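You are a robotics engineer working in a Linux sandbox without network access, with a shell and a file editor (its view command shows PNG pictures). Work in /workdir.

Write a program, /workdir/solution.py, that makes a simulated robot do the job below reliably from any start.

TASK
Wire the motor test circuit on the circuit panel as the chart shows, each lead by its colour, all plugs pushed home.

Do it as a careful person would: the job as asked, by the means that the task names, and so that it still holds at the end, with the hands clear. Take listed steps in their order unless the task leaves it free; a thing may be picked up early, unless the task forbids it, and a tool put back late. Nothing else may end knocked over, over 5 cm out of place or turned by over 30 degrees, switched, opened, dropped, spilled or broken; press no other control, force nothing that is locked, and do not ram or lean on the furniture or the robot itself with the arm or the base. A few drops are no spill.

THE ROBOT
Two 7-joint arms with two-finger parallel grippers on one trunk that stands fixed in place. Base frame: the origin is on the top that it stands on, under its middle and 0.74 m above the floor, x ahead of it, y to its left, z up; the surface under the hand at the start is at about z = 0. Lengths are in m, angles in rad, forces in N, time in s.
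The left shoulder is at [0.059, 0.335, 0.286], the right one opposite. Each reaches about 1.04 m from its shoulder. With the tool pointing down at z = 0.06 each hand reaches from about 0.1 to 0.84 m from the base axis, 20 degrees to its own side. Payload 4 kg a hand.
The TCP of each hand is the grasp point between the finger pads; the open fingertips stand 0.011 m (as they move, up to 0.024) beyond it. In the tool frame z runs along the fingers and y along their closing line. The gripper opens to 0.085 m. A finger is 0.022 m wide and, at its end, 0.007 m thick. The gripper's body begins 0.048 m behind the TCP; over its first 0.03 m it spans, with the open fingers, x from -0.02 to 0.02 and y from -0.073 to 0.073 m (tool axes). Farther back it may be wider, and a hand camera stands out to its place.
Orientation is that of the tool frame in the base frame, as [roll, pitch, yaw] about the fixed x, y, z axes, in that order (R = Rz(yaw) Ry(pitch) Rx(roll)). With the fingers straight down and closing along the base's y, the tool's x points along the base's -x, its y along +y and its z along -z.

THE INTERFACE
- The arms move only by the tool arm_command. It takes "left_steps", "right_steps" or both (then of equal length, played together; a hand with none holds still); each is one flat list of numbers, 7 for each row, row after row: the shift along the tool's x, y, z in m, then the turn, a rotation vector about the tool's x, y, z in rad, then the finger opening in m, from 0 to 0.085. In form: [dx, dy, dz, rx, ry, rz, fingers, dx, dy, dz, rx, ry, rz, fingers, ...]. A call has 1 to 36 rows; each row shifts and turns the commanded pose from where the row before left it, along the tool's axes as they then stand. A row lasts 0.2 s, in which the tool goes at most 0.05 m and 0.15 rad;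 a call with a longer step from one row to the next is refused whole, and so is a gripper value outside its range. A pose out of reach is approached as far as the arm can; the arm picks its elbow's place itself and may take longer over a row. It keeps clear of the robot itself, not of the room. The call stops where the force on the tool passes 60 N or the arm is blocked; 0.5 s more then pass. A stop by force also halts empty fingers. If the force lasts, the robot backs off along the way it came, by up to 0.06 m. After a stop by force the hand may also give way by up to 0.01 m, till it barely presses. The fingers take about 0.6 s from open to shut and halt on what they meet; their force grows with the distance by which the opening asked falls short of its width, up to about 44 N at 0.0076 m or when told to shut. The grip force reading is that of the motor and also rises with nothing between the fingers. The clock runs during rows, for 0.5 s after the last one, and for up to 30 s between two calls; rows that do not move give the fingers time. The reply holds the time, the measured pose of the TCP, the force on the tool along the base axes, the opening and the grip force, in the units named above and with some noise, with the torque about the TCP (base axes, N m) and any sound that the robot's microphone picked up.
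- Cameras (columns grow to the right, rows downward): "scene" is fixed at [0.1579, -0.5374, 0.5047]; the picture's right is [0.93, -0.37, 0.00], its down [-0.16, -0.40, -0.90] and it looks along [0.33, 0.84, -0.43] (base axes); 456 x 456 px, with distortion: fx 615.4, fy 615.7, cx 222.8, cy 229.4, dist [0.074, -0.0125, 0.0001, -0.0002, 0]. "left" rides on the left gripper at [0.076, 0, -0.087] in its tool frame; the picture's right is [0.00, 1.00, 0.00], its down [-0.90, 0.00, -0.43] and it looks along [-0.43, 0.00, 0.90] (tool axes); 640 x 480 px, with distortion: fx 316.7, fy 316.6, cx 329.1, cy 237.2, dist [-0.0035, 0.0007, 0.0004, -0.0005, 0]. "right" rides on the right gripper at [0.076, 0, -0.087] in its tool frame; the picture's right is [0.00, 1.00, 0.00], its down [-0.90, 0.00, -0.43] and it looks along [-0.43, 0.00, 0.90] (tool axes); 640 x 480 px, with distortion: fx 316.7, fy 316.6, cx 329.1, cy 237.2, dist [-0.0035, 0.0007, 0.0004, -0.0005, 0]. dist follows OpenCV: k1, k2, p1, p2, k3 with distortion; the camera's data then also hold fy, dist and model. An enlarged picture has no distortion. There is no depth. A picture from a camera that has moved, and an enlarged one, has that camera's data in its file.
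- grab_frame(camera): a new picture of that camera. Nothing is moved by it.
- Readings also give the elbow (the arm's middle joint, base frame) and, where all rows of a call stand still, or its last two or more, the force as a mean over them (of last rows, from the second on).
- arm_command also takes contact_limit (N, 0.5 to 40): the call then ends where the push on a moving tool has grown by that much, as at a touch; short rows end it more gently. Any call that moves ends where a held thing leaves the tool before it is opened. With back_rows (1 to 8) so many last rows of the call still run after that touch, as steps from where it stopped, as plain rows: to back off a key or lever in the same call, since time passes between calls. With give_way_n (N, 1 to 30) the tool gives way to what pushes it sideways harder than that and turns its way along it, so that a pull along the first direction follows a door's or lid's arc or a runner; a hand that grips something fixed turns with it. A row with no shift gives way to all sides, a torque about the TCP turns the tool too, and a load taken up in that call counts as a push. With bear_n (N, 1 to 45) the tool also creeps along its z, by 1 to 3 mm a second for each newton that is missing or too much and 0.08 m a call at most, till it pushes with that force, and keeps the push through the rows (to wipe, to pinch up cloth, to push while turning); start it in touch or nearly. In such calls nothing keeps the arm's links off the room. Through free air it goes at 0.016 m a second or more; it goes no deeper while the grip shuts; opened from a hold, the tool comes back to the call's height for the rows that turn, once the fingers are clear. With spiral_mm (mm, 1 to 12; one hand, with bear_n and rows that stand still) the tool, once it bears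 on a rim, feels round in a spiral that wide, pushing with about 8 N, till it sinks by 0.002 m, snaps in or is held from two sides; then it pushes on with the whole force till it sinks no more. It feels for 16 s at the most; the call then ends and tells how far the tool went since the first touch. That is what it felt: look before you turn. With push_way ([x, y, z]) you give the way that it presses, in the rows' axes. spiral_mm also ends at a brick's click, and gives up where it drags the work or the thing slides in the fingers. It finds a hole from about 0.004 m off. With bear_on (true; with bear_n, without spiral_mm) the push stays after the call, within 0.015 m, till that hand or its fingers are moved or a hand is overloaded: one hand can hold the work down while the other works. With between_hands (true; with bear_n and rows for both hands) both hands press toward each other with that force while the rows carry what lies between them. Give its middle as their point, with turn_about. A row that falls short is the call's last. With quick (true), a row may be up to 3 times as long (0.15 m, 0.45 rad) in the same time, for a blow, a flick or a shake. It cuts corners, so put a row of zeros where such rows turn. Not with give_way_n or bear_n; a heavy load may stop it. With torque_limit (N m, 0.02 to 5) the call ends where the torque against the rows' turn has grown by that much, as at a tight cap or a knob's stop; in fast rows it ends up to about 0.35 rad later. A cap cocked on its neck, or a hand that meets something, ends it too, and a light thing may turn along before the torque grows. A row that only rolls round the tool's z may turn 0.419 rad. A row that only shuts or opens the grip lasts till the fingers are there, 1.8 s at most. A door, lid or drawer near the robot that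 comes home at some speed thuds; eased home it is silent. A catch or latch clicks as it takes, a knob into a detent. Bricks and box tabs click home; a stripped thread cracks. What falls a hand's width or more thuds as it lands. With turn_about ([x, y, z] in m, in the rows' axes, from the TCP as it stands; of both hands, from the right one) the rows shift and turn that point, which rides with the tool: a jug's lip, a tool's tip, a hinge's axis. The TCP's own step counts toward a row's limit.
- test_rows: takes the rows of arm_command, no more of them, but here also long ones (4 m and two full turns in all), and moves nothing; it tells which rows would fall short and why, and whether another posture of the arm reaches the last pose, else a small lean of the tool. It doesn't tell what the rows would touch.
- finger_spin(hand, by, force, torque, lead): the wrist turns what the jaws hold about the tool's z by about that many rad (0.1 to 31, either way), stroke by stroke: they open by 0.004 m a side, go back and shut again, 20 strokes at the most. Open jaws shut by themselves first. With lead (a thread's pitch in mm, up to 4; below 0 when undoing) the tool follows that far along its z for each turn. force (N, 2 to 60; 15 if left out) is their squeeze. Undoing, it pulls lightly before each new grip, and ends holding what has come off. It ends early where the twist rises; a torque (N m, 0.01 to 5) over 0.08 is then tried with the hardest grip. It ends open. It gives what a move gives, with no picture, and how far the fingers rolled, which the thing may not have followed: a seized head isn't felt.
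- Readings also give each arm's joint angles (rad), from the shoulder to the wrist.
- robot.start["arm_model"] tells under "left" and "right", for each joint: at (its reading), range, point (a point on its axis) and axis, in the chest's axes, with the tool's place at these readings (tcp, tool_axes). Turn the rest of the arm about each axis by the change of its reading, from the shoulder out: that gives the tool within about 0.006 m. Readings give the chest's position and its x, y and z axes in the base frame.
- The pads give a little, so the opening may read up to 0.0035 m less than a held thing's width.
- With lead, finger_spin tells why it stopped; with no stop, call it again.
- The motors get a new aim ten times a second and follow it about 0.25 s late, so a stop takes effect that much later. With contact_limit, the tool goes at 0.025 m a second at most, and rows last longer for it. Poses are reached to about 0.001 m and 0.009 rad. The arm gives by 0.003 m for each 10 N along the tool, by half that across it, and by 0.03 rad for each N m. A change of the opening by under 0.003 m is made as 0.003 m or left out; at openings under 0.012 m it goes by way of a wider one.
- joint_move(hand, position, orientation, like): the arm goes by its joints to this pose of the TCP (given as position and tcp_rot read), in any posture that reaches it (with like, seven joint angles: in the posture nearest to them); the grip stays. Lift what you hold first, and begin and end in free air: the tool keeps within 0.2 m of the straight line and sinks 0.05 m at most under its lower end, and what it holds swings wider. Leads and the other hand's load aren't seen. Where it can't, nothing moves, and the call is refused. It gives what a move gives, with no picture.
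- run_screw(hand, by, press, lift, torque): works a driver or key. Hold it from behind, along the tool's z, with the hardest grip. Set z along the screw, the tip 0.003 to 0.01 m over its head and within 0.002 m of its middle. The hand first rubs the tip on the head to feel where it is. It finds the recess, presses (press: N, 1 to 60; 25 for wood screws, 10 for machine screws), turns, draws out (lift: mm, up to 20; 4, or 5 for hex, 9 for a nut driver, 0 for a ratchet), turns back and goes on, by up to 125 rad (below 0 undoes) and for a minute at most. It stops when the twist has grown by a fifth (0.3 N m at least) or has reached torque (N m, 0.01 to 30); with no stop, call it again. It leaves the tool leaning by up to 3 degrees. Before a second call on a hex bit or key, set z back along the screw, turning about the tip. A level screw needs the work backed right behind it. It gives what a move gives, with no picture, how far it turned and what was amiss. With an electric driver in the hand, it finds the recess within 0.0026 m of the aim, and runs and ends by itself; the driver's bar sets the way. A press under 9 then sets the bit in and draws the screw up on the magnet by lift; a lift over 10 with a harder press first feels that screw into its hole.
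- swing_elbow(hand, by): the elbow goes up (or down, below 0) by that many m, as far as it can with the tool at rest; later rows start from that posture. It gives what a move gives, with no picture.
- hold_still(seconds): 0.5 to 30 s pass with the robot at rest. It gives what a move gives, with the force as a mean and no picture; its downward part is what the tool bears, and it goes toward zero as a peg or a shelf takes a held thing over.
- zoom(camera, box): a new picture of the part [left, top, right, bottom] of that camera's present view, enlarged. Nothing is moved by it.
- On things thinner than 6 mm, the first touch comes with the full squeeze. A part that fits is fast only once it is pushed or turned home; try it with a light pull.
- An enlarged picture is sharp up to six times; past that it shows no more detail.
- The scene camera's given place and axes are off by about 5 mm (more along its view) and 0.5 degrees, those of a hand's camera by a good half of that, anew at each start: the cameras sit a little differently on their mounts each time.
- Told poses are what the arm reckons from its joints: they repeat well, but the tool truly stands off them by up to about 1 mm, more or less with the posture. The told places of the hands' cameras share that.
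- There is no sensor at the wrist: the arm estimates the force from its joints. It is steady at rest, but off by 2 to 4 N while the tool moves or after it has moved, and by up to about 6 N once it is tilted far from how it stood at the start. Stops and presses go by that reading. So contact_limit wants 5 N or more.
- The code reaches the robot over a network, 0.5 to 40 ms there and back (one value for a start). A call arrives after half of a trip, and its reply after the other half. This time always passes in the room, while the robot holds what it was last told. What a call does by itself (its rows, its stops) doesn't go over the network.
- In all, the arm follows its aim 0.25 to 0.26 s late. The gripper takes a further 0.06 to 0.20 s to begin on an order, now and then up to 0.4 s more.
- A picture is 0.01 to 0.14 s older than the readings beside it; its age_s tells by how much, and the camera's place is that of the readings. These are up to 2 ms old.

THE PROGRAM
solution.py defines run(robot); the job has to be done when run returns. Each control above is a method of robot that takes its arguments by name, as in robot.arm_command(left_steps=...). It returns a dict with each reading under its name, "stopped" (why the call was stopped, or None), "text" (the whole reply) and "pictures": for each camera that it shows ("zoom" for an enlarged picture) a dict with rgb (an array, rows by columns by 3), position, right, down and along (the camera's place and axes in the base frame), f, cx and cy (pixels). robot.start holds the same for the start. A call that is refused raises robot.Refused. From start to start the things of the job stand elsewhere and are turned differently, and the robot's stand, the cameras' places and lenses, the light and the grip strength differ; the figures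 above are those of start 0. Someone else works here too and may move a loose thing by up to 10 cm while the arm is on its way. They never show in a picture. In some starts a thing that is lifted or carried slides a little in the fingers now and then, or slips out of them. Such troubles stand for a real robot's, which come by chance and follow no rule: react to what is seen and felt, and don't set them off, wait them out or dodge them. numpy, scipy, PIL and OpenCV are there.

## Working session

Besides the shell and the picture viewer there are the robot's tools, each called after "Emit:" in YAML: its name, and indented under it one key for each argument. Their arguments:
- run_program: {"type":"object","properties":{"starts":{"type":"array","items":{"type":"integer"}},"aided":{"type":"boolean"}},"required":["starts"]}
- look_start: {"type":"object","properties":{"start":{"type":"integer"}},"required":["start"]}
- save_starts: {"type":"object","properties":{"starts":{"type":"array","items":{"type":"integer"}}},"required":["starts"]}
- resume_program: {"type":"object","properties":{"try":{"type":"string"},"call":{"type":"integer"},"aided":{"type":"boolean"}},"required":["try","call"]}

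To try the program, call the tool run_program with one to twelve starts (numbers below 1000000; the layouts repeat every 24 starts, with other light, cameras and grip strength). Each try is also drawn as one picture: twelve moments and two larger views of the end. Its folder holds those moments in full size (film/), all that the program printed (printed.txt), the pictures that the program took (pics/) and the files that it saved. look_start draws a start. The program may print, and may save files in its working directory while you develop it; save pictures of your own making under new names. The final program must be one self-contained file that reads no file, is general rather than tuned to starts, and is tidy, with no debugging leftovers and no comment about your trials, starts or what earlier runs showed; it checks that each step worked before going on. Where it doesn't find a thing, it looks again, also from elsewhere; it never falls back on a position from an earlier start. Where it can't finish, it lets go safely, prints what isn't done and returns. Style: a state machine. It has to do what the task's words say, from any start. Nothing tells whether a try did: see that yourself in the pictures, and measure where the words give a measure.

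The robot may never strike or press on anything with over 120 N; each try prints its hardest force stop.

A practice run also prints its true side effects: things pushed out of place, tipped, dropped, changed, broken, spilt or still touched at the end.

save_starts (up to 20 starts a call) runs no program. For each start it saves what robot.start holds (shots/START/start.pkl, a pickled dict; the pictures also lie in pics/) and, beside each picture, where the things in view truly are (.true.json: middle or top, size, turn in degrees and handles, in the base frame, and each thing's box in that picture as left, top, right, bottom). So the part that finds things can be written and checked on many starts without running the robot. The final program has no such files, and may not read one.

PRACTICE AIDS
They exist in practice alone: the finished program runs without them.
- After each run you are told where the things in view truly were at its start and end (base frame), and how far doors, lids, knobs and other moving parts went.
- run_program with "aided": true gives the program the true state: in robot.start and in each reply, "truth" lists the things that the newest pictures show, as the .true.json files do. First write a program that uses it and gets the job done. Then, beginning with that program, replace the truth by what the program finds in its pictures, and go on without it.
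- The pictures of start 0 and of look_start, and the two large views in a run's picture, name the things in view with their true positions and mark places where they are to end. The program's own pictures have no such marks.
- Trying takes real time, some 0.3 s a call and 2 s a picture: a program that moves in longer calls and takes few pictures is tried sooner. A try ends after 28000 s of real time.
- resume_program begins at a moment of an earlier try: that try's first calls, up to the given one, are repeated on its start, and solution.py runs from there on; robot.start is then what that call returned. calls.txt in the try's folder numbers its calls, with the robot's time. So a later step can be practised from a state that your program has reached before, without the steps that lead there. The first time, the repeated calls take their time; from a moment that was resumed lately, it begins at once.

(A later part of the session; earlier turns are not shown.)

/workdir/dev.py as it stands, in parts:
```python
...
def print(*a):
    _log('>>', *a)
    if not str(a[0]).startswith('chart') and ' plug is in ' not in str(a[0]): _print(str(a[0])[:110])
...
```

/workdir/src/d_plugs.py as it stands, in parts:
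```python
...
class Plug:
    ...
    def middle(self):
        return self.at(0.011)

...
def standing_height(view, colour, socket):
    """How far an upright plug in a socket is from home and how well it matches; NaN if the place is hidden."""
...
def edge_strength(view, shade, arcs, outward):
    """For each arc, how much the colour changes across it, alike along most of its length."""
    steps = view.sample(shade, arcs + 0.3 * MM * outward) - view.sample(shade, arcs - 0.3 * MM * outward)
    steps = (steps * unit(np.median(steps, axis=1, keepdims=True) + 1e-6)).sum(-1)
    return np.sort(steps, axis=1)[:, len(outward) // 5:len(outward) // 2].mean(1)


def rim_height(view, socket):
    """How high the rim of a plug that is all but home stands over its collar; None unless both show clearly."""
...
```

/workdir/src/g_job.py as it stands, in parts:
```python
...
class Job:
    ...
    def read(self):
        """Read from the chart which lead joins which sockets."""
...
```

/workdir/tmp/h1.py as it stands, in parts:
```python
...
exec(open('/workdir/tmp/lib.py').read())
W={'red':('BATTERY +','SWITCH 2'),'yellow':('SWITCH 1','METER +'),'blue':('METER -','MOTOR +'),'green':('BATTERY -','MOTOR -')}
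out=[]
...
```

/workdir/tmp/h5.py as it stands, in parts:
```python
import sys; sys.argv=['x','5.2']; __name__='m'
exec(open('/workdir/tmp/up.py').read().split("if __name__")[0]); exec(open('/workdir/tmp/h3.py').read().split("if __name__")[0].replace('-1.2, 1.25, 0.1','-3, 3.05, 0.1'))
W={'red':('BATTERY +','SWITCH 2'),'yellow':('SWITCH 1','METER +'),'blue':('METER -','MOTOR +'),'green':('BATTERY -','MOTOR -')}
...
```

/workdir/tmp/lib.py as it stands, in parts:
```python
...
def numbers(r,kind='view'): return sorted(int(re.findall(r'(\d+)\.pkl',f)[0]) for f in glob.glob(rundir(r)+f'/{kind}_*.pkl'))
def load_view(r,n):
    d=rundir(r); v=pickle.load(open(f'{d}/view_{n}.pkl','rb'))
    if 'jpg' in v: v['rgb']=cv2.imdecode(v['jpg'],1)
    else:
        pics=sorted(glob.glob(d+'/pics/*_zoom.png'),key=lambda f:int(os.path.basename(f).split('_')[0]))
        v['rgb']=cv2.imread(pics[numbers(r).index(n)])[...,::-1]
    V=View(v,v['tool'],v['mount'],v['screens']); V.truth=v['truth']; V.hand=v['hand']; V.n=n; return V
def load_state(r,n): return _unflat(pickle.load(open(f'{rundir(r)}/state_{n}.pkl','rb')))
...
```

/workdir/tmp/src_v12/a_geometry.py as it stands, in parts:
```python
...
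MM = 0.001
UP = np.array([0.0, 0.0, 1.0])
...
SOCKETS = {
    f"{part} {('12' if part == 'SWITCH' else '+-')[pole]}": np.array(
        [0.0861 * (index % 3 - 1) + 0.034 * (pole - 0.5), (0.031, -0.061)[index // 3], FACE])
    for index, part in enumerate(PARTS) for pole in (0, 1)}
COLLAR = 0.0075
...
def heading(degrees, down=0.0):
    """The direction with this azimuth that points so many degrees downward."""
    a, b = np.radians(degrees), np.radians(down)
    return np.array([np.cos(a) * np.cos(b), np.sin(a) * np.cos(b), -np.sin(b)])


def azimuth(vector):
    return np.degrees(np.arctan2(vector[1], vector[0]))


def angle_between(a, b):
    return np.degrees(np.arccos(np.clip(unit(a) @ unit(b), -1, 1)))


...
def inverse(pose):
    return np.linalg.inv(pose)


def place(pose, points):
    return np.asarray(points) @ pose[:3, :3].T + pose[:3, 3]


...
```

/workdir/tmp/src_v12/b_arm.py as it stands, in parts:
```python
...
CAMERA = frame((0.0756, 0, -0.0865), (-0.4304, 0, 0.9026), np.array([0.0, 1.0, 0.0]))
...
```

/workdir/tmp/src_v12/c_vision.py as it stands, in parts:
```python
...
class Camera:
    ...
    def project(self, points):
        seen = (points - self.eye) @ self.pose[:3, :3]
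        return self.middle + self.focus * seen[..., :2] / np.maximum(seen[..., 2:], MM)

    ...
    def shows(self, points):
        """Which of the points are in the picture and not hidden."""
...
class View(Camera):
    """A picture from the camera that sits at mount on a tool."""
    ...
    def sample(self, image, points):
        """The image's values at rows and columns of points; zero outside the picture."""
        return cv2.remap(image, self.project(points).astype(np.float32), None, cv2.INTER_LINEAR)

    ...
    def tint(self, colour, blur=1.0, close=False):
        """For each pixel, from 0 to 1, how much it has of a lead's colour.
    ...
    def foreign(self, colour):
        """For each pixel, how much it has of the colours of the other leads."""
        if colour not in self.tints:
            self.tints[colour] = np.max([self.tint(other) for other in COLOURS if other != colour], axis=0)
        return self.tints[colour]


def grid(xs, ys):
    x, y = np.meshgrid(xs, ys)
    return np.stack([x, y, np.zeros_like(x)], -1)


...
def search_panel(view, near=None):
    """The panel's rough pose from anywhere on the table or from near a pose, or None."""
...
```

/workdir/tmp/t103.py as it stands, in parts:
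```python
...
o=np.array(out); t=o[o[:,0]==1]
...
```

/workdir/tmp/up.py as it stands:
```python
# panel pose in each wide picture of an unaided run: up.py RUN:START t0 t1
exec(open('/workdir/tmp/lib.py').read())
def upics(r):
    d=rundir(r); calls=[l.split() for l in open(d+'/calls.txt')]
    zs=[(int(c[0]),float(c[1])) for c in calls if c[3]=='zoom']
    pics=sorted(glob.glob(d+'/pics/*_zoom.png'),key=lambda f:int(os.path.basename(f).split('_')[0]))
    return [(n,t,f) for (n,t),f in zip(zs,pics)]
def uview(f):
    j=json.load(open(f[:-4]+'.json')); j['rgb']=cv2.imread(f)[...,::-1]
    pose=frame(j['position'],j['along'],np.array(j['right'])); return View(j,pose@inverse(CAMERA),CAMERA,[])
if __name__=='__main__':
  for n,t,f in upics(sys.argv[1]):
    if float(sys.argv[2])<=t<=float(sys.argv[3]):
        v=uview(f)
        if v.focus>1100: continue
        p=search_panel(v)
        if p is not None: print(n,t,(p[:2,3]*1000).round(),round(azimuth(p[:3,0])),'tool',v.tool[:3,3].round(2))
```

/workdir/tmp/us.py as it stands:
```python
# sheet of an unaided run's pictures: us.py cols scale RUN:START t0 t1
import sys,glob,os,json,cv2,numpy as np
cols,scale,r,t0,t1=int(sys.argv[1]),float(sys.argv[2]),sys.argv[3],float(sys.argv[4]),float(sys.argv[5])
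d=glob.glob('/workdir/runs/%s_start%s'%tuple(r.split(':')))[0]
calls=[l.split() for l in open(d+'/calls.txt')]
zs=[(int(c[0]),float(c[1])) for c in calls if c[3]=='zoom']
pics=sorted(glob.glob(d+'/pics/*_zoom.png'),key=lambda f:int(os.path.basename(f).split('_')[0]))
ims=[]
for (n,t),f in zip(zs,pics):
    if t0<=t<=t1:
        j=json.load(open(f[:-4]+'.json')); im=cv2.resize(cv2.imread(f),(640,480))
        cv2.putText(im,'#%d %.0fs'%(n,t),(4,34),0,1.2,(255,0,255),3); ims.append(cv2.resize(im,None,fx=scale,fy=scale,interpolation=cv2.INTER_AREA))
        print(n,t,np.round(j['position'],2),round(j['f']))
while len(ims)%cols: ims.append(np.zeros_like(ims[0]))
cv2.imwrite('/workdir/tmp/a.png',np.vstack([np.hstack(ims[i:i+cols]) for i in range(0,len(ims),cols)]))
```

View /workdir/tmp/a.png

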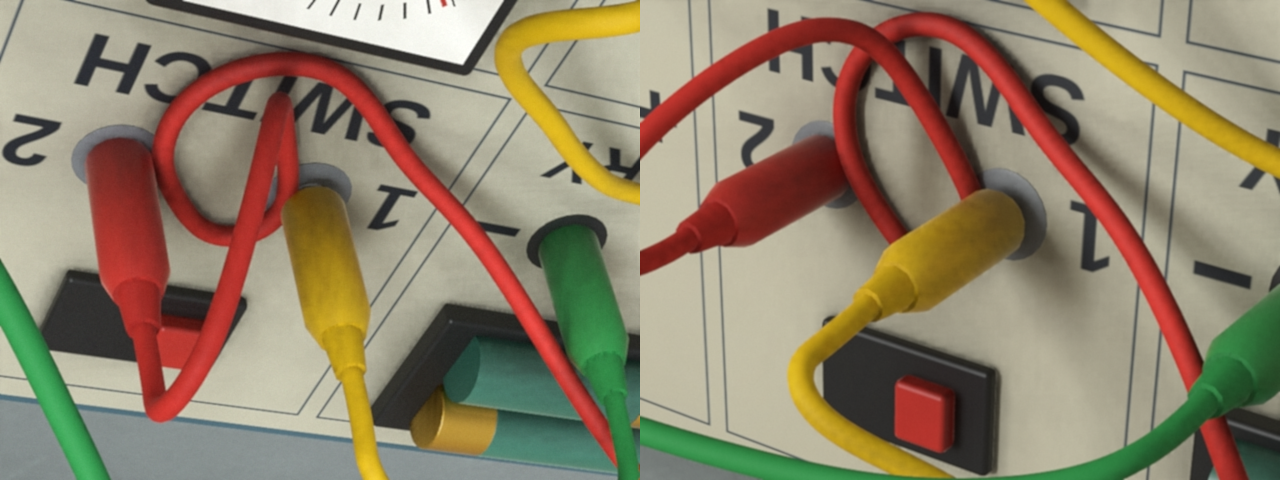

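```bash
cd /workdir; ls -la tmp/H*.pkl tmp/h[0-9].py; cat tmp/h2.py; echo ----; cat tmp/h3.py; echo ----; cat tmp/h4.py; sed -n '/^def find_discs/,/^def /p' src/c_vision.py | head -40
```

```text
-rw-r--r-- 1 agent agent 376591092 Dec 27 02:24 tmp/H1.pkl
-rw-r--r-- 1 agent agent 275734862 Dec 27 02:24 tmp/H2.pkl
-rw-r--r-- 1 agent agent      1603 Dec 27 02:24 tmp/h1.py
-rw-r--r-- 1 agent agent      1230 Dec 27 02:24 tmp/h2.py
-rw-r--r-- 1 agent agent      2485 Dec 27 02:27 tmp/h3.py
-rw-r--r-- 1 agent agent       513 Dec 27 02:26 tmp/h4.py
-rw-r--r-- 1 agent agent       914 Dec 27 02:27 tmp/h5.py
exec(open('/workdir/tmp/lib.py').read())
D=pickle.load(open('tmp/H1.pkl','rb'))+pickle.load(open('tmp/H2.pkl','rb'))
def mk(o): return View(o['pic'],o['pose']@inverse(CAMERA),CAMERA,o['screens'])
def rect(o,step=0.1):
    v=mk(o); s=place(o['panel'],SOCKETS[o['name']]); to=unit((v.eye-s)*(1,1,0)); side=np.cross(UP,to)
    sight=unit(v.eye-s); up=np.cross(sight,side)
    g=grid(np.arange(-11,11,step)*MM,np.arange(26,-10,-step)*MM)
    im=v.sample(v.rgb,s+g[...,:1]*side+g[...,1:2]*up)
    im=np.ascontiguousarray(np.clip(im*1.3,0,255).astype(np.uint8)[...,::-1])
    for a in range(-90,91,15):
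        for r,c in ((5.5,(255,0,255)),(7.5,(255,255,0))):
            p=r*MM*(np.cos(np.radians(a))*to+np.sin(np.radians(a))*side)
            cv2.circle(im,(int((p@side/MM+11)/step),int((26-p@up/MM)/step)),1,c,-1)
    cv2.putText(im,'%s %s'%(o['r'][1:],o['z']),(2,14),0,0.5,(255,0,255),2); cv2.putText(im,'%.0f'%np.degrees(np.arcsin(sight[2])),(2,32),0,0.5,(255,0,255),2)
    return im
if __name__=='__main__':
    hi=[o for o in D if o['z'] and o['z']>0.0505]; lo=[o for o in D if o['z']==0.05]
    ims=[rect(o) for o in hi[:16]+lo[::41][:16]]
    cv2.imwrite('tmp/a.png',np.vstack([np.hstack(ims[i:i+8]) for i in range(0,32,8)]))
----
exec(open('/workdir/tmp/h2.py').read().split("if __name__")[0])
def edge_strength(view, shade, arcs, across):
    """For each arc, how much the colour changes across it, in the same way all along it."""
    steps = view.sample(shade, arcs + across) - view.sample(shade, arcs - across)
    steps = (steps * unit(np.median(steps, axis=1, keepdims=True) + 1e-6)).sum(-1)
    return np.sort(steps, axis=1)[:, arcs.shape[1] // 5:arcs.shape[1] // 2].mean(1)
RAD=float(sys.argv[1])*MM
def rim_height(view, colour, socket, dbg=False):
    toward = azimuth(view.eye - socket)
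    shade = np.log(cv2.GaussianBlur(view.rgb, (0, 0), 1.1) + 8)
    arc = np.array([heading(toward + a) for a in range(-84, 85, 4)])
    if not view.shows(socket+(COLLAR+MM)*arc).all(): return np.nan,0,0,0
    middles = socket + grid(*[np.arange(-1.2, 1.25, 0.1) * MM] * 2).reshape(-1, 1, 3)
    fits = edge_strength(view, shade, middles + COLLAR * arc, 0.3 * MM * arc)
    c = fits.max(); middle = middles[fits.argmax()]
    arc = arc[6:-6]
    heights = np.arange(-0.5, 7, 0.1) * MM
    rims = middle + RAD * arc + heights[:,None,None] * UP
    scores = np.max([edge_strength(view, shade, rims + aside * MM * heading(toward + 90), 0.3 * MM * arc) for aside in (-0.5,-0.25,0,0.25,0.5)],axis=0)
    peaks = np.flatnonzero((scores >= np.r_[np.inf,scores[:-1]]) & (scores >= np.r_[scores[1:],np.inf]) & (scores > max(0.15,0.65*scores.max())))
    if not len(peaks): return np.nan,0,0,c
    best=peaks[0]
    own = np.median(view.sample(view.tint(colour, close=True), rims[best][None] + 10 * MM * UP))
    return heights[best].item(), scores[best], own, c
if __name__=='__main__':
    R=[]
    for i,o in enumerate(D):
        v=mk(o); s=place(o['panel'],SOCKETS[o['name']])
        h,sc,ag,c=rim_height(v,o['colour'],s); el=np.degrees(np.arcsin(unit(v.eye-s)[2]))
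        R.append((i,np.nan if o['z'] is None else (o['z']-0.05)*1e3,h*1e3,sc,ag,c,el,list(SOCKETS).index(o['name'])))
    R=np.array(R); np.save('tmp/R.npy',R)
    np.set_printoptions(precision=2)
    print(R[R[:,1]>0.5])
    A=R[R[:,1]==0]; L=A[np.isfinite(A[:,2])&(A[:,5]>0.22)]
    for k in np.unique(L[:,7]):
        M=L[L[:,7]==k]; print(k,len(M),'/',(A[:,7]==k).sum(),'h',np.percentile(M[:,2],[2,10,50,90,98]),'sc',np.percentile(M[:,3],[10,25,50,90]),'own',np.percentile(M[:,4],[10,50]),'c',np.percentile(M[:,5],[10,25,50,90]))
    for e in range(30,78,8):
        M=L[(L[:,6]>=e)&(L[:,6]<e+8)]; print(e,len(M),np.percentile(M[:,2],[2,10,50,90,98]))
----
exec(open('/workdir/tmp/h2.py').read().split("if __name__")[0])
R=np.load('tmp/R.npy'); i,z,h,sc,own,c,el,k=R.T
sel=np.flatnonzero(eval(sys.argv[1])); print(len(sel))
ims=[]
for j in sel[:40]:
    im=rect(D[j]); cv2.putText(im,'h%.1f s%.2f o%.1f c%.2f'%(h[j],sc[j],own[j],c[j]),(2,52),0,0.5,(0,255,255),2); ims.append(cv2.resize(im,None,fx=0.8,fy=0.8,interpolation=cv2.INTER_AREA))
while len(ims)%10: ims.append(ims[0]*0)
cv2.imwrite('tmp/a.png',np.vstack([np.hstack(ims[i:i+10]) for i in range(0,len(ims),10)]))
def find_discs(view, face, middles, radius, reach=0.005):
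    """Where the discs that should be near these middles on a face are in the picture; NaN if unsure."""
    step = 0.25 * MM
    count = int((radius + reach) / step) + 9
    patch = grid(*[np.arange(-count, count + 1) * step] * 2)
    out = (np.linalg.norm(patch, axis=-1) - radius) / (0.55 * MM)
    kernel = out * np.exp(-out ** 2 / 2)
    kernel = np.where(kernel > 0, kernel / kernel[kernel > 0].sum(), -kernel / kernel[kernel < 0].sum())
    ring = np.array([heading(a) for a in range(0, 360, 10)]) * [[[radius - MM]], [[radius + MM]]]
    found = np.full((len(middles), 2), np.nan)
    for index, middle in enumerate(middles):
        if not view.shows(place(face, middle + ring[1])).all():
            continue
        shade = view.sample(view.whiteness, place(face, middle + patch))
        fit = cv2.filter2D(shade, -1, kernel)
        spot = middle + patch[0, 0] + step * peak(fit, np.linalg.norm(patch, axis=-1)[1:-1, 1:-1] < reach)
        inner, outer = view.sample(view.whiteness, place(face, spot + ring))
        if (outer - inner).min() > 0.05 * np.median(outer) and outer.min() > 0.7 * np.median(outer):
            found[index] = view.project(place(face, spot))
    return found


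def fit_pose(view, pose, points, pixels, least=3):
```

```bash
cd /workdir; export OMP_NUM_THREADS=1 OPENBLAS_NUM_THREADS=1; cat tmp/h1.py; cat > tmp/h6.py <<'P'
exec(open('/workdir/tmp/up.py').read().split("if __name__")[0])
U={n:f for n,t,f in upics('056:362')}
for w,n in ((517,522),(528,533)):
    p=search_panel(uview(U[w])); print(p[:3,3],azimuth(p[:3,0]))
    view=uview(U[n]); socket=place(p,SOCKETS['SWITCH 1'])
    print('stand',standing_height(view,'yellow',socket),'rim',rim_height(view,socket))
    toward = azimuth(view.eye - socket)
    arc = np.array([heading(toward + turn) for turn in range(-84, 85, 4)])
    shade = np.log(cv2.GaussianBlur(view.rgb, (0, 0), 1.1) + 8)
    middles = socket + grid(*[np.arange(-12, 13) * 0.1 * MM] * 2).reshape(-1, 1, 3)
    collars = edge_strength(view, shade, middles + COLLAR * arc, arc); print(collars.max(),(middles[collars.argmax()]-socket)*1e3)
    heights, arc = np.arange(-5, 70) * 0.1 * MM, arc[6:-6]
    rims = middles[collars.argmax()] + 0.0052 * arc + heights[:, None, None] * UP
    edges = np.max([edge_strength(view, shade, rims + aside * heading(toward + 90), arc) for aside in np.arange(-2, 3) * MM / 4], axis=0)
    print(edges[::3].round(2))
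    print(np.median(view.sample(view.tint('yellow',close=True),rims),axis=1)[::3].round(2))
P
python tmp/h6.py
```

```text
# dataset of inspect close-ups from dev runs
exec(open('/workdir/tmp/lib.py').read())
W={'red':('BATTERY +','SWITCH 2'),'yellow':('SWITCH 1','METER +'),'blue':('METER -','MOTOR +'),'green':('BATTERY -','MOTOR -')}
out=[]
for d in sorted(sum((glob.glob(f'runs/{r}_start*') for r in sys.argv[2:]),[])):
    r=os.path.basename(d).replace('_start',':'); S=numbers(r,'state'); V=numbers(r)
    for a,b in zip(S,S[1:]+[9999]):
        s=load_state(r,a)
        if s['state']!='inspect': continue
        room=s['job']['room']; panel=room.panel; ok=False
        for n in V:
            if not a<n<=b: continue
            v=load_view(r,n)
            if v.focus<1400:
                p=locate_panel(v,panel,room.labels); ok=p is not None
                if ok: panel=p; wide=n
                continue
            if not ok: continue
            name=min(SOCKETS,key=lambda k:np.linalg.norm(v.project(place(panel,SOCKETS[k])+0.0095*UP)-(320,240)))
            col=[c for c in W if name in W[c]]
            if not col: continue
            sock=place(panel,SOCKETS[name])
            T=[t for t in v.truth or [] if t['name']==col[0]+' plug' and np.linalg.norm(np.array(t['centre'][:2])-sock[:2])<0.005]
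            out.append(dict(r=r,n=n,wide=wide,name=name,colour=col[0],panel=panel,z=T[0]['centre'][2] if T else None,
                 pic=dict(rgb=v.rgb.astype(np.uint8),f=v.focus,cx=v.middle[0],cy=v.middle[1]),pose=v.pose,screens=v.screens))
pickle.dump(out,open(sys.argv[1],'wb')); print(len(out))
import collections; print(collections.Counter(None if o['z'] is None else round(o['z'],4) for o in out))
[0.315 0.177 0.   ] -91.0
stand (np.float64(0.002), np.float64(0.7832345459306805)) rim None
0.10431649 [[ 1.2 -0.7  0. ]]
[0.11 0.04 0.11 0.22 0.29 0.26 0.18 0.11 0.04 0.02 0.02 0.02 0.02 0.03 0.02 0.03 0.04 0.03 0.03 0.03 0.04 0.04 0.03 0.03 0.02]
[0.   0.02 0.13 0.36 0.62 0.82 0.94 0.98 0.98 0.98 0.98 0.98 0.99 0.99 0.99 0.99 0.99 0.99 0.99 0.99 1.   1.   1.   1.   1.  ]
[0.318 0.174 0.   ] -90.0
stand (np.float64(0.0045000000000000005), np.float64(0.6418447730792877)) rim None
0.2095867 [[1.2 0.4 0. ]]
[0.22 0.26 0.29 0.3  0.29 0.25 0.21 0.2  0.18 0.14 0.16 0.32 0.45 0.35 0.21 0.14 0.09 0.05 0.04 0.03 0.03 0.02 0.03 0.03 0.03]
[0.   0.   0.   0.   0.   0.   0.01 0.06 0.15 0.29 0.51 0.75 0.92 0.98 0.99 0.99 0.99 0.99 0.99 0.99 0.99 0.99 0.99 0.99 0.99]
```

```bash
cd /workdir; export OMP_NUM_THREADS=1 OPENBLAS_NUM_THREADS=1; cat > tmp/h7.py <<'P'
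# dataset of is_down views
exec(open('/workdir/tmp/lib.py').read())
out=[]
for d in sorted(sum((glob.glob(f'runs/{r}_start*') for r in sys.argv[2:]),[])):
    r=os.path.basename(d).replace('_start',':'); S=numbers(r,'state'); V=numbers(r)
    for a,b in zip(S,S[1:]):
        s=load_state(r,a)
        if s['state'] not in('insert','press'): continue
        panel=load_state(r,b)['job']['room'].panel; e=s['job']['errand']; sock=place(panel,SOCKETS[e.socket])
        for n in V:
            if not a<n<=b: continue
            v=load_view(r,n)
            T=[t for t in v.truth or [] if t['name']==e.colour+' plug' and np.linalg.norm(np.array(t['centre'][:2])-sock[:2])<0.005 and t['centre'][2]<0.057]
            if T and v.focus>900 and np.linalg.norm(v.project(sock)-(320,240))<150:
                out.append(dict(r=r,n=n,name=e.socket,colour=e.colour,panel=panel,z=T[0]['centre'][2],held=True,
                 pic=dict(rgb=v.rgb.astype(np.uint8),f=v.focus,cx=v.middle[0],cy=v.middle[1]),pose=v.pose,screens=v.screens))
pickle.dump(out,open(sys.argv[1],'wb')); print(len(out))
import collections; print(collections.Counter(round(o['z'],4) for o in out))
P
(python tmp/h7.py tmp/H4.pkl 055 052 053 054 &  python tmp/h1.py tmp/H3.pkl 055 052 053 054; wait); free -g | head -2
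```

```text
423
Counter({0.05: 392, 0.052: 21, 0.053: 10})
209
Counter({0.05: 201, 0.052: 6, 0.053: 2})
               total        used        free      shared  buff/cache   available
Mem:               3           0           1           0           1           3
```

```bash
cd /workdir; export OMP_NUM_THREADS=1 OPENBLAS_NUM_THREADS=1; cat > tmp/h8.py <<'P'
# profiles of all samples
exec(open('/workdir/tmp/lib.py').read())
def mk(o): return View(o['pic'],o['pose']@inverse(CAMERA),CAMERA,o['screens'])
out=[]
for name in sys.argv[2:]:
  D=pickle.load(open(f'tmp/{name}.pkl','rb'))
  for i,o in enumerate(D):
    if o['z'] is None: continue
    view=mk(o); socket=place(o['panel'],SOCKETS[o['name']])
    toward = azimuth(view.eye - socket)
    arc = np.array([heading(toward + turn) for turn in range(-84, 85, 4)])
    rec=dict(set=name,i=i,r=o['r'],n=o['n'],name=o['name'],colour=o['colour'],z=(o['z']-0.05)*1e3,tilt=angle_between(view.eye - socket, UP),shown=view.shows(socket + (COLLAR + MM) * arc).mean(),old=rim_height(view,socket))
    if rec['tilt']>=22 and rec['shown']>=0.85:
        shade = np.log(cv2.GaussianBlur(view.rgb, (0, 0), 1.1) + 8)
        middles = socket + grid(*[np.arange(-12, 13) * 0.1 * MM] * 2).reshape(-1, 1, 3)
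        collars = edge_strength(view, shade, middles + COLLAR * arc, arc)
        heights, arc = np.arange(-30, 100) * 0.1 * MM, arc[6:-6]
        rims = middles[collars.argmax()] + 0.0052 * arc + heights[:, None, None] * UP
        rec['edges'] = np.max([edge_strength(view, shade, rims + aside * heading(toward + 90), arc) for aside in np.arange(-2, 3) * MM / 4], axis=0)
        rec['own']=view.sample(view.tint(o['colour'],close=True),rims).astype(np.float16); rec['c']=collars.max(); rec['off']=(middles[collars.argmax()]-socket)[0]*1e3
        rec['foreign']=view.sample(view.foreign(o['colour']),rims).astype(np.float16)
        rec['stand']=standing_height(view,o['colour'],socket)
    out.append(rec)
  del D
pickle.dump(out,open(sys.argv[1],'wb')); print(len(out))
P
(python tmp/h8.py tmp/P1.pkl H1 H4 & python tmp/h8.py tmp/P2.pkl H2 H3; wait)
cat > tmp/h9.py <<'P'
import pickle,numpy as np
np.set_printoptions(precision=2,suppress=True,linewidth=220)
P=pickle.load(open('tmp/P1.pkl','rb'))+pickle.load(open('tmp/P2.pkl','rb'))
H=np.arange(-30,100)*0.1
def report(name,f):
    for label,sel in (('inspect',lambda p:p['set']!='H4'),('held',lambda p:p['set']=='H4')):
        s=''
        for zl,zs in (('home',lambda z:z<0.5),('high',lambda z:z>1.5)):
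            R=[f(p) if 'edges' in p else None for p in P if sel(p) and zs(p['z'])]
            s+='  %s: n %d none %d low %d high %d'%(zl,len(R),sum(r is None for r in R),sum(r is not None and r<=1.6 for r in R),sum(r is not None and r>1.6 for r in R))
        print(name,label,s)
if __name__=='__main__':
    report('old',lambda p:None if p['old'] is None else p['old']*1e3)
    for p in P:
        if 'edges' in p and (p['z']>1.5 or p['old'] is not None and p['old']>0.0016):
            own=np.median(p['own'].astype(float),axis=1)
            print(p['set'],p['r'],p['n'],p['name'],p['colour'][0],'z%.0f'%p['z'],'t%.0f'%p['tilt'],'c%.2f'%p['c'],'old',p['old'] and round(p['old']*1e3,1),'own',''.join(str(min(9,int(x*10))) for x in own[10:110:4]),'edge',''.join(str(min(9,max(0,int(x*15)))) for x in p['edges'][10:110:4]),'st %.1f/%.2f'%(p['stand'][0]*1e3,p['stand'][1]))
P
python tmp/h9.py
```

```text
601
719
old inspect   home: n 1063 none 307 low 748 high 8  high: n 37 none 19 low 1 high 17
old held   home: n 201 none 118 low 78 high 5  high: n 8 none 5 low 0 high 3
H1 034:127 365 SWITCH 2 r z3 t44 c0.31 old 3.9 own 7788999999999999999999999 edge 0011111110000123100000000 st 3.0/0.46
H1 034:132 413 BATTERY - g z0 t50 c1.25 old 1.8 own 0000148973000000000000002 edge 9411222213332211100000243 st 2.5/0.53
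H1 034:138 366 BATTERY + r z0 t54 c0.89 old 2.4 own 6999999999500000000000048 edge 9722220010233221000001330 st -1.5/0.70
H1 038:154 433 MOTOR - g z1 t42 c0.98 old 1.7 own 0000000258999999999999999 edge 4232233229610000000000000 st 2.0/0.76
H1 038:155 157 METER - b z1 t34 c1.37 old 1.7 own 0000000003799999999999999 edge 2112233249931000000000000 st 2.5/0.52
H1 038:155 545 METER - b z1 t32 c1.33 old 1.7 own 0000000004799999999999999 edge 1112222159820000000000000 st 2.0/0.38
H1 038:158 493 BATTERY + r z0 t52 c0.88 old 6.2 own 6999999999999999999999999 edge 9820000022222100000143100 st -0.5/0.59
H1 045:205 467 BATTERY - g z2 t52 c0.66 old None own 9999999874379999999999999 edge 1000000001100100000000000 st 3.0/0.65
H4 053:127 396 SWITCH 2 r z2 t47 c0.35 old 1.9 own 2233335779999999999999999 edge 0001011113420000000000000 st 2.0/0.47
H4 054:178 497 MOTOR - g z2 t48 c0.19 old None own 1000000000000000027765555 edge 3053100011113334320000000 st 3.0/0.37
H4 054:178 626 MOTOR - g z2 t46 c0.32 old 2.0 own 1000000000002688777778898 edge 0000000000200000000000000 st 3.0/0.53
H4 055:340 67 METER - b z0 t55 c0.63 old 6.2 own 0078899999999999999971000 edge 5961012100000000000011000 st 1.0/0.54
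H4 055:340 264 BATTERY + r z3 t56 c0.14 old None own 1651000000000015999999999 edge 0000000000000001800000000 st 4.0/0.25
H4 055:340 265 BATTERY + r z3 t54 c0.97 old 4.7 own 9999999999999999999999999 edge 9210000001110001231332100 st -1.5/0.63
H4 055:341 69 SWITCH 1 y z2 t45 c0.22 old None own 0067999999999999999999999 edge 0111100000010100000000000 st 3.5/0.62
H4 055:349 602 MOTOR - g z0 t56 c0.44 old 4.6 own 0399999999999999999987899 edge 2910002000000013441000000 st -2.0/0.55
H4 055:349 642 MOTOR - g z0 t58 c0.61 old 4.2 own 0499999999999999999978999 edge 2910001100000002331000000 st -1.5/0.55
H4 055:351 396 BATTERY + r z0 t45 c0.86 old 5.7 own 9999999999999999999400000 edge 4111221000000000001630000 st -2.0/0.50
H4 055:352 405 MOTOR - g z0 t54 c0.74 old 6.5 own 0399999999999999999999999 edge 7921101001000001011123320 st 0.5/0.51
H2 040:169 486 MOTOR - g z2 t26 c0.95 old 2.6 own 0000000001234455666667777 edge 0001111102333100000000000 st 3.0/0.37
H2 040:178 457 MOTOR - g z2 t36 c0.08 old None own 0000000000000000000000000 edge 0000000231000122111111110 st 2.5/0.42
H2 040:191 356 METER + y z0 t37 c0.61 old 3.1 own 9999999999999999999999999 edge 1111000001246730000000000 st 2.5/0.41
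H2 046:227 561 MOTOR + b z0 t45 c0.51 old 2.4 own 6789999999999830147899999 edge 1000000001122211110000000 st 0.5/0.46
H2 046:255 592 MOTOR + b z0 t43 c0.29 old 2.2 own 0000159999999999999999999 edge 2101110011222111000000121 st 1.0/0.60
H3 052:205 467 BATTERY - g z2 t52 c0.67 old None own 9999999874269999999999999 edge 0000000011100000000000000 st 3.0/0.65
H3 052:205 484 BATTERY - g z2 t48 c1.35 old 2.5 own 0000000000037999999999999 edge 9211112320143200000000000 st 3.5/0.77
H3 052:205 489 BATTERY - g z2 t42 c0.38 old 2.5 own 0000000000148999999999999 edge 3456876310198100000000000 st 4.0/0.74
H3 053:127 365 SWITCH 2 r z3 t47 c0.30 old 3.1 own 8999999999999999999999999 edge 0001111100001222000000000 st 3.5/0.46
H3 053:127 377 SWITCH 2 r z3 t39 c0.14 old None own 0000000000013799999999999 edge 0111223332200121000000000 st 3.0/0.49
H3 053:127 387 SWITCH 2 r z3 t52 c0.28 old 3.7 own 0000169999999999999999999 edge 4101341132100373000000000 st 0.5/0.61
H3 054:178 465 MOTOR - g z2 t50 c0.64 old 1.9 own 0000000000000000000000000 edge 9652210003622222211000000 st 3.0/0.32
H3 054:178 473 MOTOR - g z2 t38 c1.34 old 3.4 own 0000000000000027999999999 edge 0000002332115993100000000 st 5.5/0.59
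H3 054:178 478 MOTOR - g z2 t48 c0.04 old None own 0000000000000000000000000 edge 0000000000000000000000000 st 3.5/0.36
H3 054:178 485 MOTOR - g z2 t23 c0.27 old 5.7 own 0000000000000000000134555 edge 0000112223334697136999300 st 3.5/0.41
H3 054:178 527 MOTOR - g z2 t50 c1.43 old 1.9 own 0000000001699999999999999 edge 9511110009930000000000000 st 2.0/0.37
H3 054:178 534 MOTOR - g z2 t38 c0.62 old 3.5 own 0000000000000000135778888 edge 1232210000024799520000000 st 4.5/0.58
H3 054:178 540 MOTOR - g z2 t48 c0.01 old None own 0000000000000000000000135 edge 0000000000000000000000000 st 4.5/0.37
H3 054:178 552 MOTOR - g z2 t35 c1.54 old 1.9 own 0000000025799999972000000 edge 1111100059992000002454322 st 4.5/0.45
H3 054:178 588 MOTOR - g z2 t48 c0.07 old None own 0000000000000000000000112 edge 0000000000000000000000000 st 2.0/0.40
H3 054:178 604 MOTOR - g z2 t54 c0.02 old None own 0000000000000000000000000 edge 0000000000000000030000000 st 14.0/0.29
H3 054:178 612 MOTOR - g z2 t33 c1.72 old 2.2 own 0000000013578999610000000 edge 0002211114997110124332111 st 3.0/0.43
H3 054:178 619 MOTOR - g z2 t34 c1.64 old 2.1 own 0000000002479998400000000 edge 0001122118995100124433221 st 1.5/0.44
H3 054:178 641 MOTOR - g z3 t36 c0.10 old None own 0000000000000000000000000 edge 0000000000000001111101110 st 5.0/0.42
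H3 054:178 647 MOTOR - g z3 t45 c1.18 old 3.8 own 0000000000000000489999999 edge 2000012221001488410000000 st 6.0/0.45
H3 054:178 651 MOTOR - g z3 t45 c0.13 old None own 0000000000000000000000000 edge 0002322210382021101111221 st 5.5/0.44
H3 054:178 657 MOTOR - g z3 t33 c0.41 old 0.5 own 0000000000000000000000000 edge 0000013432221100000011234 st 5.0/0.44
H3 055:340 540 MOTOR - g z0 t51 c0.59 old 5.6 own 0000000000000000000049999 edge 9411111001110000000211000 st 2.5/0.57
H3 055:341 421 SWITCH 1 y z3 t49 c0.29 old 3.8 own 9988999999999999999999999 edge 0000121110011243000000000 st 4.0/0.51
H3 055:341 433 SWITCH 1 y z3 t46 c0.31 old 3.7 own 0000000000002699999999999 edge 1001111111101242000000000 st 3.0/0.58
H3 055:349 701 MOTOR - g z0 t34 c0.44 old 5.4 own 3899999999999999999999999 edge 0136433221000012456642011 st -1.0/0.70
```

```bash
cd /workdir; export OMP_NUM_THREADS=1 OPENBLAS_NUM_THREADS=1; cat > tmp/h10.py <<'P'
exec(open('tmp/h9.py').read().split("if __name__")[0])
def rule(up=10,thr=0.5,cmin=0.22,rel=0.65,lo=25,hi=100,fall=None):
    def f(p):
        own=np.median(p['own'].astype(float),axis=1); e=p['edges'][lo:hi].copy(); h=H[lo:hi]
        ok=own[lo+up:hi+up]>thr
        if fall: ok&=(own[lo-up:hi-up]<0.8)|(p['colour']=='red')|(own[5]>0.5)
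        top=(e*ok).max()
        pk=(e[1:-1]>=np.maximum(np.maximum(e[:-2],e[2:]),max(0.15,rel*top)))&ok[1:-1]
        return h[1:-1][pk][0] if p['c']>cmin and pk.any() else None
    return f
report('old   ',lambda p:None if p['old'] is None else p['old']*1e3)
for up in (6,10,15):
  for thr in (0.3,0.5): report('A %d %.1f'%(up,thr),rule(up,thr))
report('A c.15',rule(10,0.4,0.15)); report('A c.1',rule(10,0.4,0.1)); report('A hi5',rule(10,0.4,0.22,hi=80)); report('A fall',rule(10,0.4,fall=1));report('A fall hi5 .15',rule(10,0.4,0.15,hi=80,fall=1))
for zl,zs in (('home',lambda z:z<0.5),('high',lambda z:z>1.5)):
  for m in (0.4,0.55):
    S=np.array([p['stand'][0]*1e3 for p in P if 'edges' in p and zs(p['z']) and p['set']!='H4' and p['stand'][1]>m]); print(zl,m,len(S),[(t,round((S>=t-0.01).mean(),3)) for t in (1.5,2,2.5,3,3.5)])
f=rule(10,0.4,0.15,hi=80,fall=1)
for p in P:
    if 'edges' in p and (r:=f(p)) is not None and (r>1.6)!=(p['z']>1.5) and not 0.5<p['z']<1.5:
            own=np.median(p['own'].astype(float),axis=1)
            print(p['set'],p['r'],p['n'],p['name'],p['colour'][0],'z%.0f'%p['z'],'t%.0f'%p['tilt'],'c%.2f'%p['c'],'new %.1f'%r,'own',''.join(str(min(9,int(x*10))) for x in own[10:110:4]),'edge',''.join(str(min(9,max(0,int(x*15)))) for x in p['edges'][10:110:4]),'st %.1f/%.2f'%(p['stand'][0]*1e3,p['stand'][1]))
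P
python tmp/h10.py
```

```text
old    inspect   home: n 1063 none 307 low 748 high 8  high: n 37 none 19 low 1 high 17
old    held   home: n 201 none 118 low 78 high 5  high: n 8 none 5 low 0 high 3
A 6 0.3 inspect   home: n 1063 none 432 low 624 high 7  high: n 37 none 22 low 0 high 15
A 6 0.3 held   home: n 201 none 128 low 70 high 3  high: n 8 none 6 low 0 high 2
A 6 0.5 inspect   home: n 1063 none 453 low 602 high 8  high: n 37 none 25 low 0 high 12
A 6 0.5 held   home: n 201 none 129 low 69 high 3  high: n 8 none 6 low 0 high 2
A 10 0.3 inspect   home: n 1063 none 425 low 631 high 7  high: n 37 none 22 low 0 high 15
A 10 0.3 held   home: n 201 none 128 low 70 high 3  high: n 8 none 5 low 0 high 3
A 10 0.5 inspect   home: n 1063 none 428 low 627 high 8  high: n 37 none 22 low 0 high 15
A 10 0.5 held   home: n 201 none 128 low 70 high 3  high: n 8 none 6 low 0 high 2
A 15 0.3 inspect   home: n 1063 none 414 low 642 high 7  high: n 37 none 21 low 0 high 16
A 15 0.3 held   home: n 201 none 128 low 70 high 3  high: n 8 none 5 low 0 high 3
A 15 0.5 inspect   home: n 1063 none 427 low 629 high 7  high: n 37 none 21 low 0 high 16
A 15 0.5 held   home: n 201 none 128 low 70 high 3  high: n 8 none 5 low 0 high 3
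A c.15 inspect   home: n 1063 none 395 low 655 high 13  high: n 37 none 22 low 0 high 15
A c.15 held   home: n 201 none 126 low 71 high 4  high: n 8 none 4 low 0 high 4
A c.1 inspect   home: n 1063 none 385 low 660 high 18  high: n 37 none 21 low 0 high 16
A c.1 held   home: n 201 none 124 low 72 high 5  high: n 8 none 3 low 0 high 5
A hi5 inspect   home: n 1063 none 430 low 630 high 3  high: n 37 none 23 low 0 high 14
A hi5 held   home: n 201 none 129 low 70 high 2  high: n 8 none 5 low 0 high 3
A fall inspect   home: n 1063 none 430 low 628 high 5  high: n 37 none 22 low 0 high 15
A fall held   home: n 201 none 147 low 54 high 0  high: n 8 none 5 low 0 high 3
A fall hi5 .15 inspect   home: n 1063 none 401 low 657 high 5  high: n 37 none 23 low 0 high 14
A fall hi5 .15 held   home: n 201 none 145 low 55 high 1  high: n 8 none 4 low 0 high 4
home 0.4 938 [(1.5, np.float64(0.468)), (2, np.float64(0.265)), (2.5, np.float64(0.164)), (3, np.float64(0.1)), (3.5, np.float64(0.075))]
home 0.55 727 [(1.5, np.float64(0.462)), (2, np.float64(0.242)), (2.5, np.float64(0.129)), (3, np.float64(0.062)), (3.5, np.float64(0.041))]
high 0.4 22 [(1.5, np.float64(0.955)), (2, np.float64(0.909)), (2.5, np.float64(0.864)), (3, np.float64(0.818)), (3.5, np.float64(0.545))]
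high 0.55 8 [(1.5, np.float64(0.875)), (2, np.float64(0.875)), (2.5, np.float64(0.875)), (3, np.float64(0.875)), (3.5, np.float64(0.5))]
H4 055:347 354 BATTERY + r z0 t47 c0.16 new 2.0 own 0000000000038999985000000 edge 0000001112221000001000000 st nan/nan
H2 040:168 345 BATTERY + r z0 t52 c0.17 new 4.5 own 4896100000000000059999999 edge 7841123221100012431000000 st 1.0/0.69
H2 040:191 356 METER + y z0 t37 c0.61 new 3.1 own 9999999999999999999999999 edge 1111000001246730000000000 st 2.5/0.41
H2 046:227 537 MOTOR + b z0 t29 c0.18 new 3.0 own 9999999999999999732346889 edge 0000000011122222111011111 st -2.0/0.36
H2 046:227 572 MOTOR + b z0 t28 c0.17 new 3.1 own 9999999999999998521224578 edge 0000000111122222110001110 st -1.0/0.29
H3 055:349 759 MOTOR - g z0 t38 c0.21 new 2.3 own 9999999999999999999999999 edge 3321001345796125443210000 st 0.0/0.68
```

```bash
cd /workdir; export OMP_NUM_THREADS=1; grep -n "" runs/056_start362/printed.txt | head -3; awk '$4=="zoom"{printf "%s:%s ",$1,$2}' runs/056_start362/calls.txt | cut -c900-2400; python tmp/us.py 8 0.3 056:362 440 580 >/dev/null
```

```text
1:chart: red BATTERY + to SWITCH 2; yellow SWITCH 1 to METER +; green BATTERY - to MOTOR -; blue METER - to MOTOR +
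2:blue plug is in METER -
3:blue plug is in MOTOR +
03:485.7 304:485.7 311:502.6 313:505.8 314:505.9 315:506.4 322:517.6 323:517.6 329:529.4 330:529.4 336:544.1 338:552.1 339:552.2 341:553.4 343:554.7 344:554.7 346:555.9 348:559.7 349:559.7 350:560.2 355:569.0 357:570.8 358:570.8 359:571.0 368:585.1 369:585.1 384:616.2 385:616.3 386:616.3 388:620.2 396:635.1 397:635.1 404:646.5 406:652.3 407:652.3 411:657.0 412:657.0 417:666.7 418:666.8 425:682.8 426:683.5 427:684.2 428:684.2 430:690.6 437:706.6 438:706.6 446:719.6 448:721.3 449:721.3 456:729.8 457:729.8 463:741.6 464:741.6 472:754.7 473:754.8 474:754.9 476:758.5 484:774.1 485:774.1 492:787.2 494:790.4 495:790.4 502:798.7 503:798.7 509:810.5 510:810.5 517:823.8 518:823.9 519:824.0 520:824.0 521:824.1 522:824.2 523:824.3 524:824.3 525:824.4 528:831.4 529:831.5 530:831.6 531:831.6 532:831.7 533:831.8 534:831.9 535:831.9 536:832.0 
```

View /workdir/tmp/a.png

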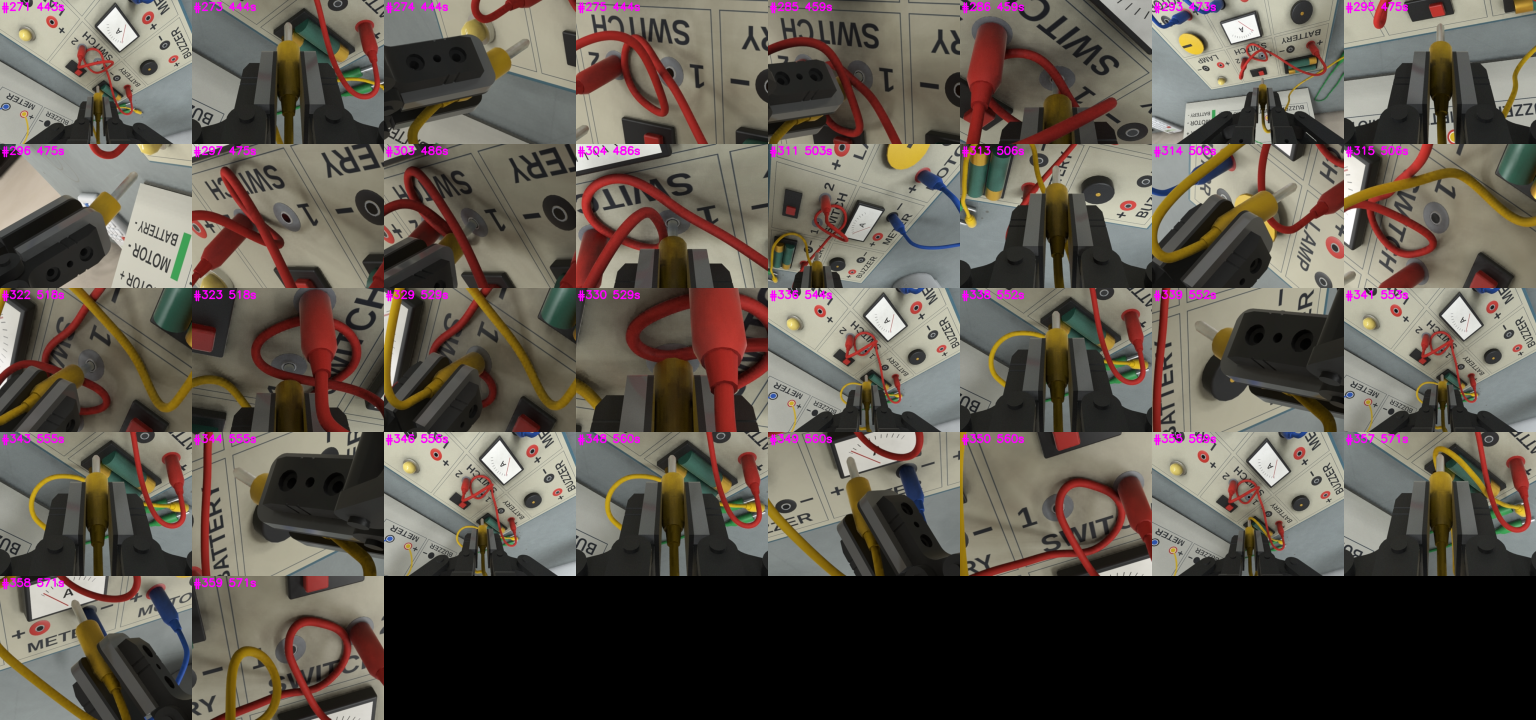

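```bash
cd /workdir; cat > tmp/order.py <<'P'
import glob,re,collections
T=collections.defaultdict(lambda:[0,0,0,0])
for f in sorted(glob.glob('runs/03[89]_*/log.txt')+glob.glob('runs/04[0-6]_*/log.txt')+glob.glob('runs/055_*/log.txt')):
    L=open(f).read().split('\n')
    if not L[0].startswith('SURVEY'): continue
    done=[];ev=0;sl=0
    for l in L:
        if l.startswith('   cord '): ev+=1
        if l.startswith('   sleeve (array') or l.startswith('   home False'): sl+=1
        m=re.match(r'>> (\w+) plug is in (.*)',l)
        if m:
            c,s=m.groups(); before={d for d in done if d!=c}
            for other in ('red','yellow','blue','green'):
                if other!=c:
                    t=T[s,c,other,other in before]; t[0]+=1; t[1]+=ev+sl>0; t[2]+=ev+sl>2; t[3]+=sl>0
            done.append(c); ev=sl=0
for (s,c,o,b),t in sorted(T.items()):
    if b and t[0]>3:
        u=T[s,c,o,False]
        print('%-10s %-6s %-6s in: n %3d any %2d hard %2d sleeve %2d | not in: n %3d any %2d hard %2d sleeve %2d'%(s,c,o,*t,*u))
P
python tmp/order.py
```

```text
BATTERY +  red    blue   in: n  48 any  3 hard  2 sleeve  3 | not in: n  12 any  0 hard  0 sleeve  0
BATTERY +  red    yellow in: n  33 any  2 hard  2 sleeve  2 | not in: n  27 any  1 hard  0 sleeve  1
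BATTERY -  green  blue   in: n  61 any  2 hard  0 sleeve  2 | not in: n   1 any  0 hard  0 sleeve  0
BATTERY -  green  red    in: n  60 any  2 hard  0 sleeve  2 | not in: n   2 any  0 hard  0 sleeve  0
BATTERY -  green  yellow in: n  59 any  2 hard  0 sleeve  2 | not in: n   3 any  0 hard  0 sleeve  0
METER +    yellow blue   in: n  49 any  3 hard  0 sleeve  3 | not in: n  11 any  0 hard  0 sleeve  0
METER +    yellow red    in: n  27 any  1 hard  0 sleeve  1 | not in: n  33 any  2 hard  0 sleeve  2
METER -    blue   red    in: n  14 any  1 hard  0 sleeve  1 | not in: n  51 any  1 hard  0 sleeve  1
METER -    blue   yellow in: n  14 any  1 hard  0 sleeve  1 | not in: n  51 any  1 hard  0 sleeve  1
MOTOR +    blue   red    in: n  13 any  1 hard  1 sleeve  1 | not in: n  48 any  4 hard  1 sleeve  4
MOTOR +    blue   yellow in: n  13 any  4 hard  2 sleeve  4 | not in: n  48 any  1 hard  0 sleeve  1
MOTOR -    green  blue   in: n  59 any  1 hard  0 sleeve  1 | not in: n   1 any  0 hard  0 sleeve  0
MOTOR -    green  red    in: n  58 any  1 hard  0 sleeve  1 | not in: n   2 any  0 hard  0 sleeve  0
MOTOR -    green  yellow in: n  57 any  1 hard  0 sleeve  1 | not in: n   3 any  0 hard  0 sleeve  0
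SWITCH 1   yellow blue   in: n  50 any  7 hard  1 sleeve  7 | not in: n  12 any  1 hard  0 sleeve  1
SWITCH 1   yellow green  in: n   4 any  1 hard  0 sleeve  1 | not in: n  58 any  7 hard  1 sleeve  7
SWITCH 1   yellow red    in: n  28 any  6 hard  1 sleeve  6 | not in: n  34 any  2 hard  0 sleeve  2
SWITCH 2   red    blue   in: n  48 any  8 hard  0 sleeve  8 | not in: n  12 any  1 hard  0 sleeve  1
SWITCH 2   red    yellow in: n  33 any  5 hard  0 sleeve  5 | not in: n  27 any  4 hard  0 sleeve  4
```

```bash
cd /workdir; export OMP_NUM_THREADS=1 OPENBLAS_NUM_THREADS=1; cat > tmp/h11.py <<'P'
exec(open('tmp/h10.py').read().split("report('old")[0])
import collections
for args in (dict(up=15,thr=0.3,hi=81),dict(up=15,thr=0.3,hi=81,cmin=0.19),dict(up=20,thr=0.3,hi=81)):
    f=rule(**args); report(str(args),f)
f=rule(up=15,thr=0.3,hi=81)
G=collections.defaultdict(list); last={}
for p in P:
    if p['set']=='H4': continue
    k=(p['set'],p['r']); 
    G[p['set'],p['r'],p['name'],round(p['z'])].append(p)
c=collections.Counter()
for k,ps in G.items():
    ps=[p for p in ps if 'edges' in p and p['stand'][1]>0.4]
    rims=[r for p in ps if (r:=f(p)) is not None]; st=[p['stand'][0]*1e3 for p in ps]
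    hi=sum(r>1.6 for r in rims); lo=len(rims)-hi
    c[k[3],'norim' if not rims else 'proud' if hi>=max(lo,1) else 'down']+=1
    if k[3]>1 or not rims and k[0]=='H3' or rims and hi>=max(lo,1): print(k,np.round(rims,1),np.round(st,1))
print(c)
P
python tmp/h11.py
```

```text
{'up': 15, 'thr': 0.3, 'hi': 81} inspect   home: n 1063 none 417 low 644 high 2  high: n 37 none 21 low 0 high 16
{'up': 15, 'thr': 0.3, 'hi': 81} held   home: n 201 none 129 low 70 high 2  high: n 8 none 5 low 0 high 3
{'up': 15, 'thr': 0.3, 'hi': 81, 'cmin': 0.19} inspect   home: n 1063 none 400 low 659 high 4  high: n 37 none 21 low 0 high 16
{'up': 15, 'thr': 0.3, 'hi': 81, 'cmin': 0.19} held   home: n 201 none 129 low 70 high 2  high: n 8 none 5 low 0 high 3
{'up': 20, 'thr': 0.3, 'hi': 81} inspect   home: n 1063 none 414 low 646 high 3  high: n 37 none 22 low 0 high 15
{'up': 20, 'thr': 0.3, 'hi': 81} held   home: n 201 none 128 low 71 high 2  high: n 8 none 5 low 0 high 3
('H1', '034:127', 'SWITCH 2', 3) [3.9] [3.]
('H1', '038:154', 'MOTOR -', 1) [1.7] [2.]
('H1', '038:155', 'METER -', 1) [1.7] [2.5]
('H1', '045:205', 'BATTERY -', 2) [] [3.]
('H2', '040:169', 'MOTOR -', 2) [] []
('H2', '040:178', 'MOTOR -', 2) [] [2.5]
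('H2', '040:191', 'METER +', 0) [3.1] [2.5]
('H2', '046:255', 'MOTOR +', 0) [2.2] [-1.5  1. ]
('H3', '052:205', 'MOTOR +', 0) [] [8.  2.5 6.  4. ]
('H3', '052:205', 'BATTERY -', 2) [2.5 2.5] [3.  3.5 4. ]
('H3', '053:127', 'SWITCH 2', 3) [3.1 3.7] [3.5 3.  0.5]
('H3', '053:127', 'MOTOR +', 0) [] [ 0.5  3.5 -1.   3. ]
('H3', '054:178', 'MOTOR +', 0) [] [2.5 1.  0.  3. ]
('H3', '054:178', 'MOTOR -', 2) [3.4 4.8 3.5 1.9 2.2 2.1] [5.5 3.5 4.5 4.5 2.  3.  1.5]
('H3', '054:178', 'MOTOR -', 3) [3.8] [5.  6.  5.5 5. ]
('H3', '055:337', 'MOTOR +', 0) [] [5.  3.5]
('H3', '055:341', 'SWITCH 1', 3) [3.8 3.7] [4. 3.]
('H3', '055:344', 'MOTOR +', 0) [] [4.  2.5]
('H3', '055:346', 'MOTOR +', 0) [] [5.5 2.5]
('H3', '055:347', 'MOTOR +', 0) [] [-0.5  2.5]
('H3', '055:349', 'MOTOR +', 0) [] [-1.5  4.  -2.   4. ]
('H3', '055:352', 'MOTOR +', 0) [] [4.  5.5]
('H3', '055:359', 'MOTOR +', 0) [] [-1.5 -0.5]
Counter({(0, 'down'): 445, (0, 'norim'): 121, (1, 'down'): 5, (3, 'proud'): 4, (2, 'norim'): 3, (1, 'proud'): 2, (1, 'norim'): 2, (0, 'proud'): 2, (2, 'proud'): 2})
```

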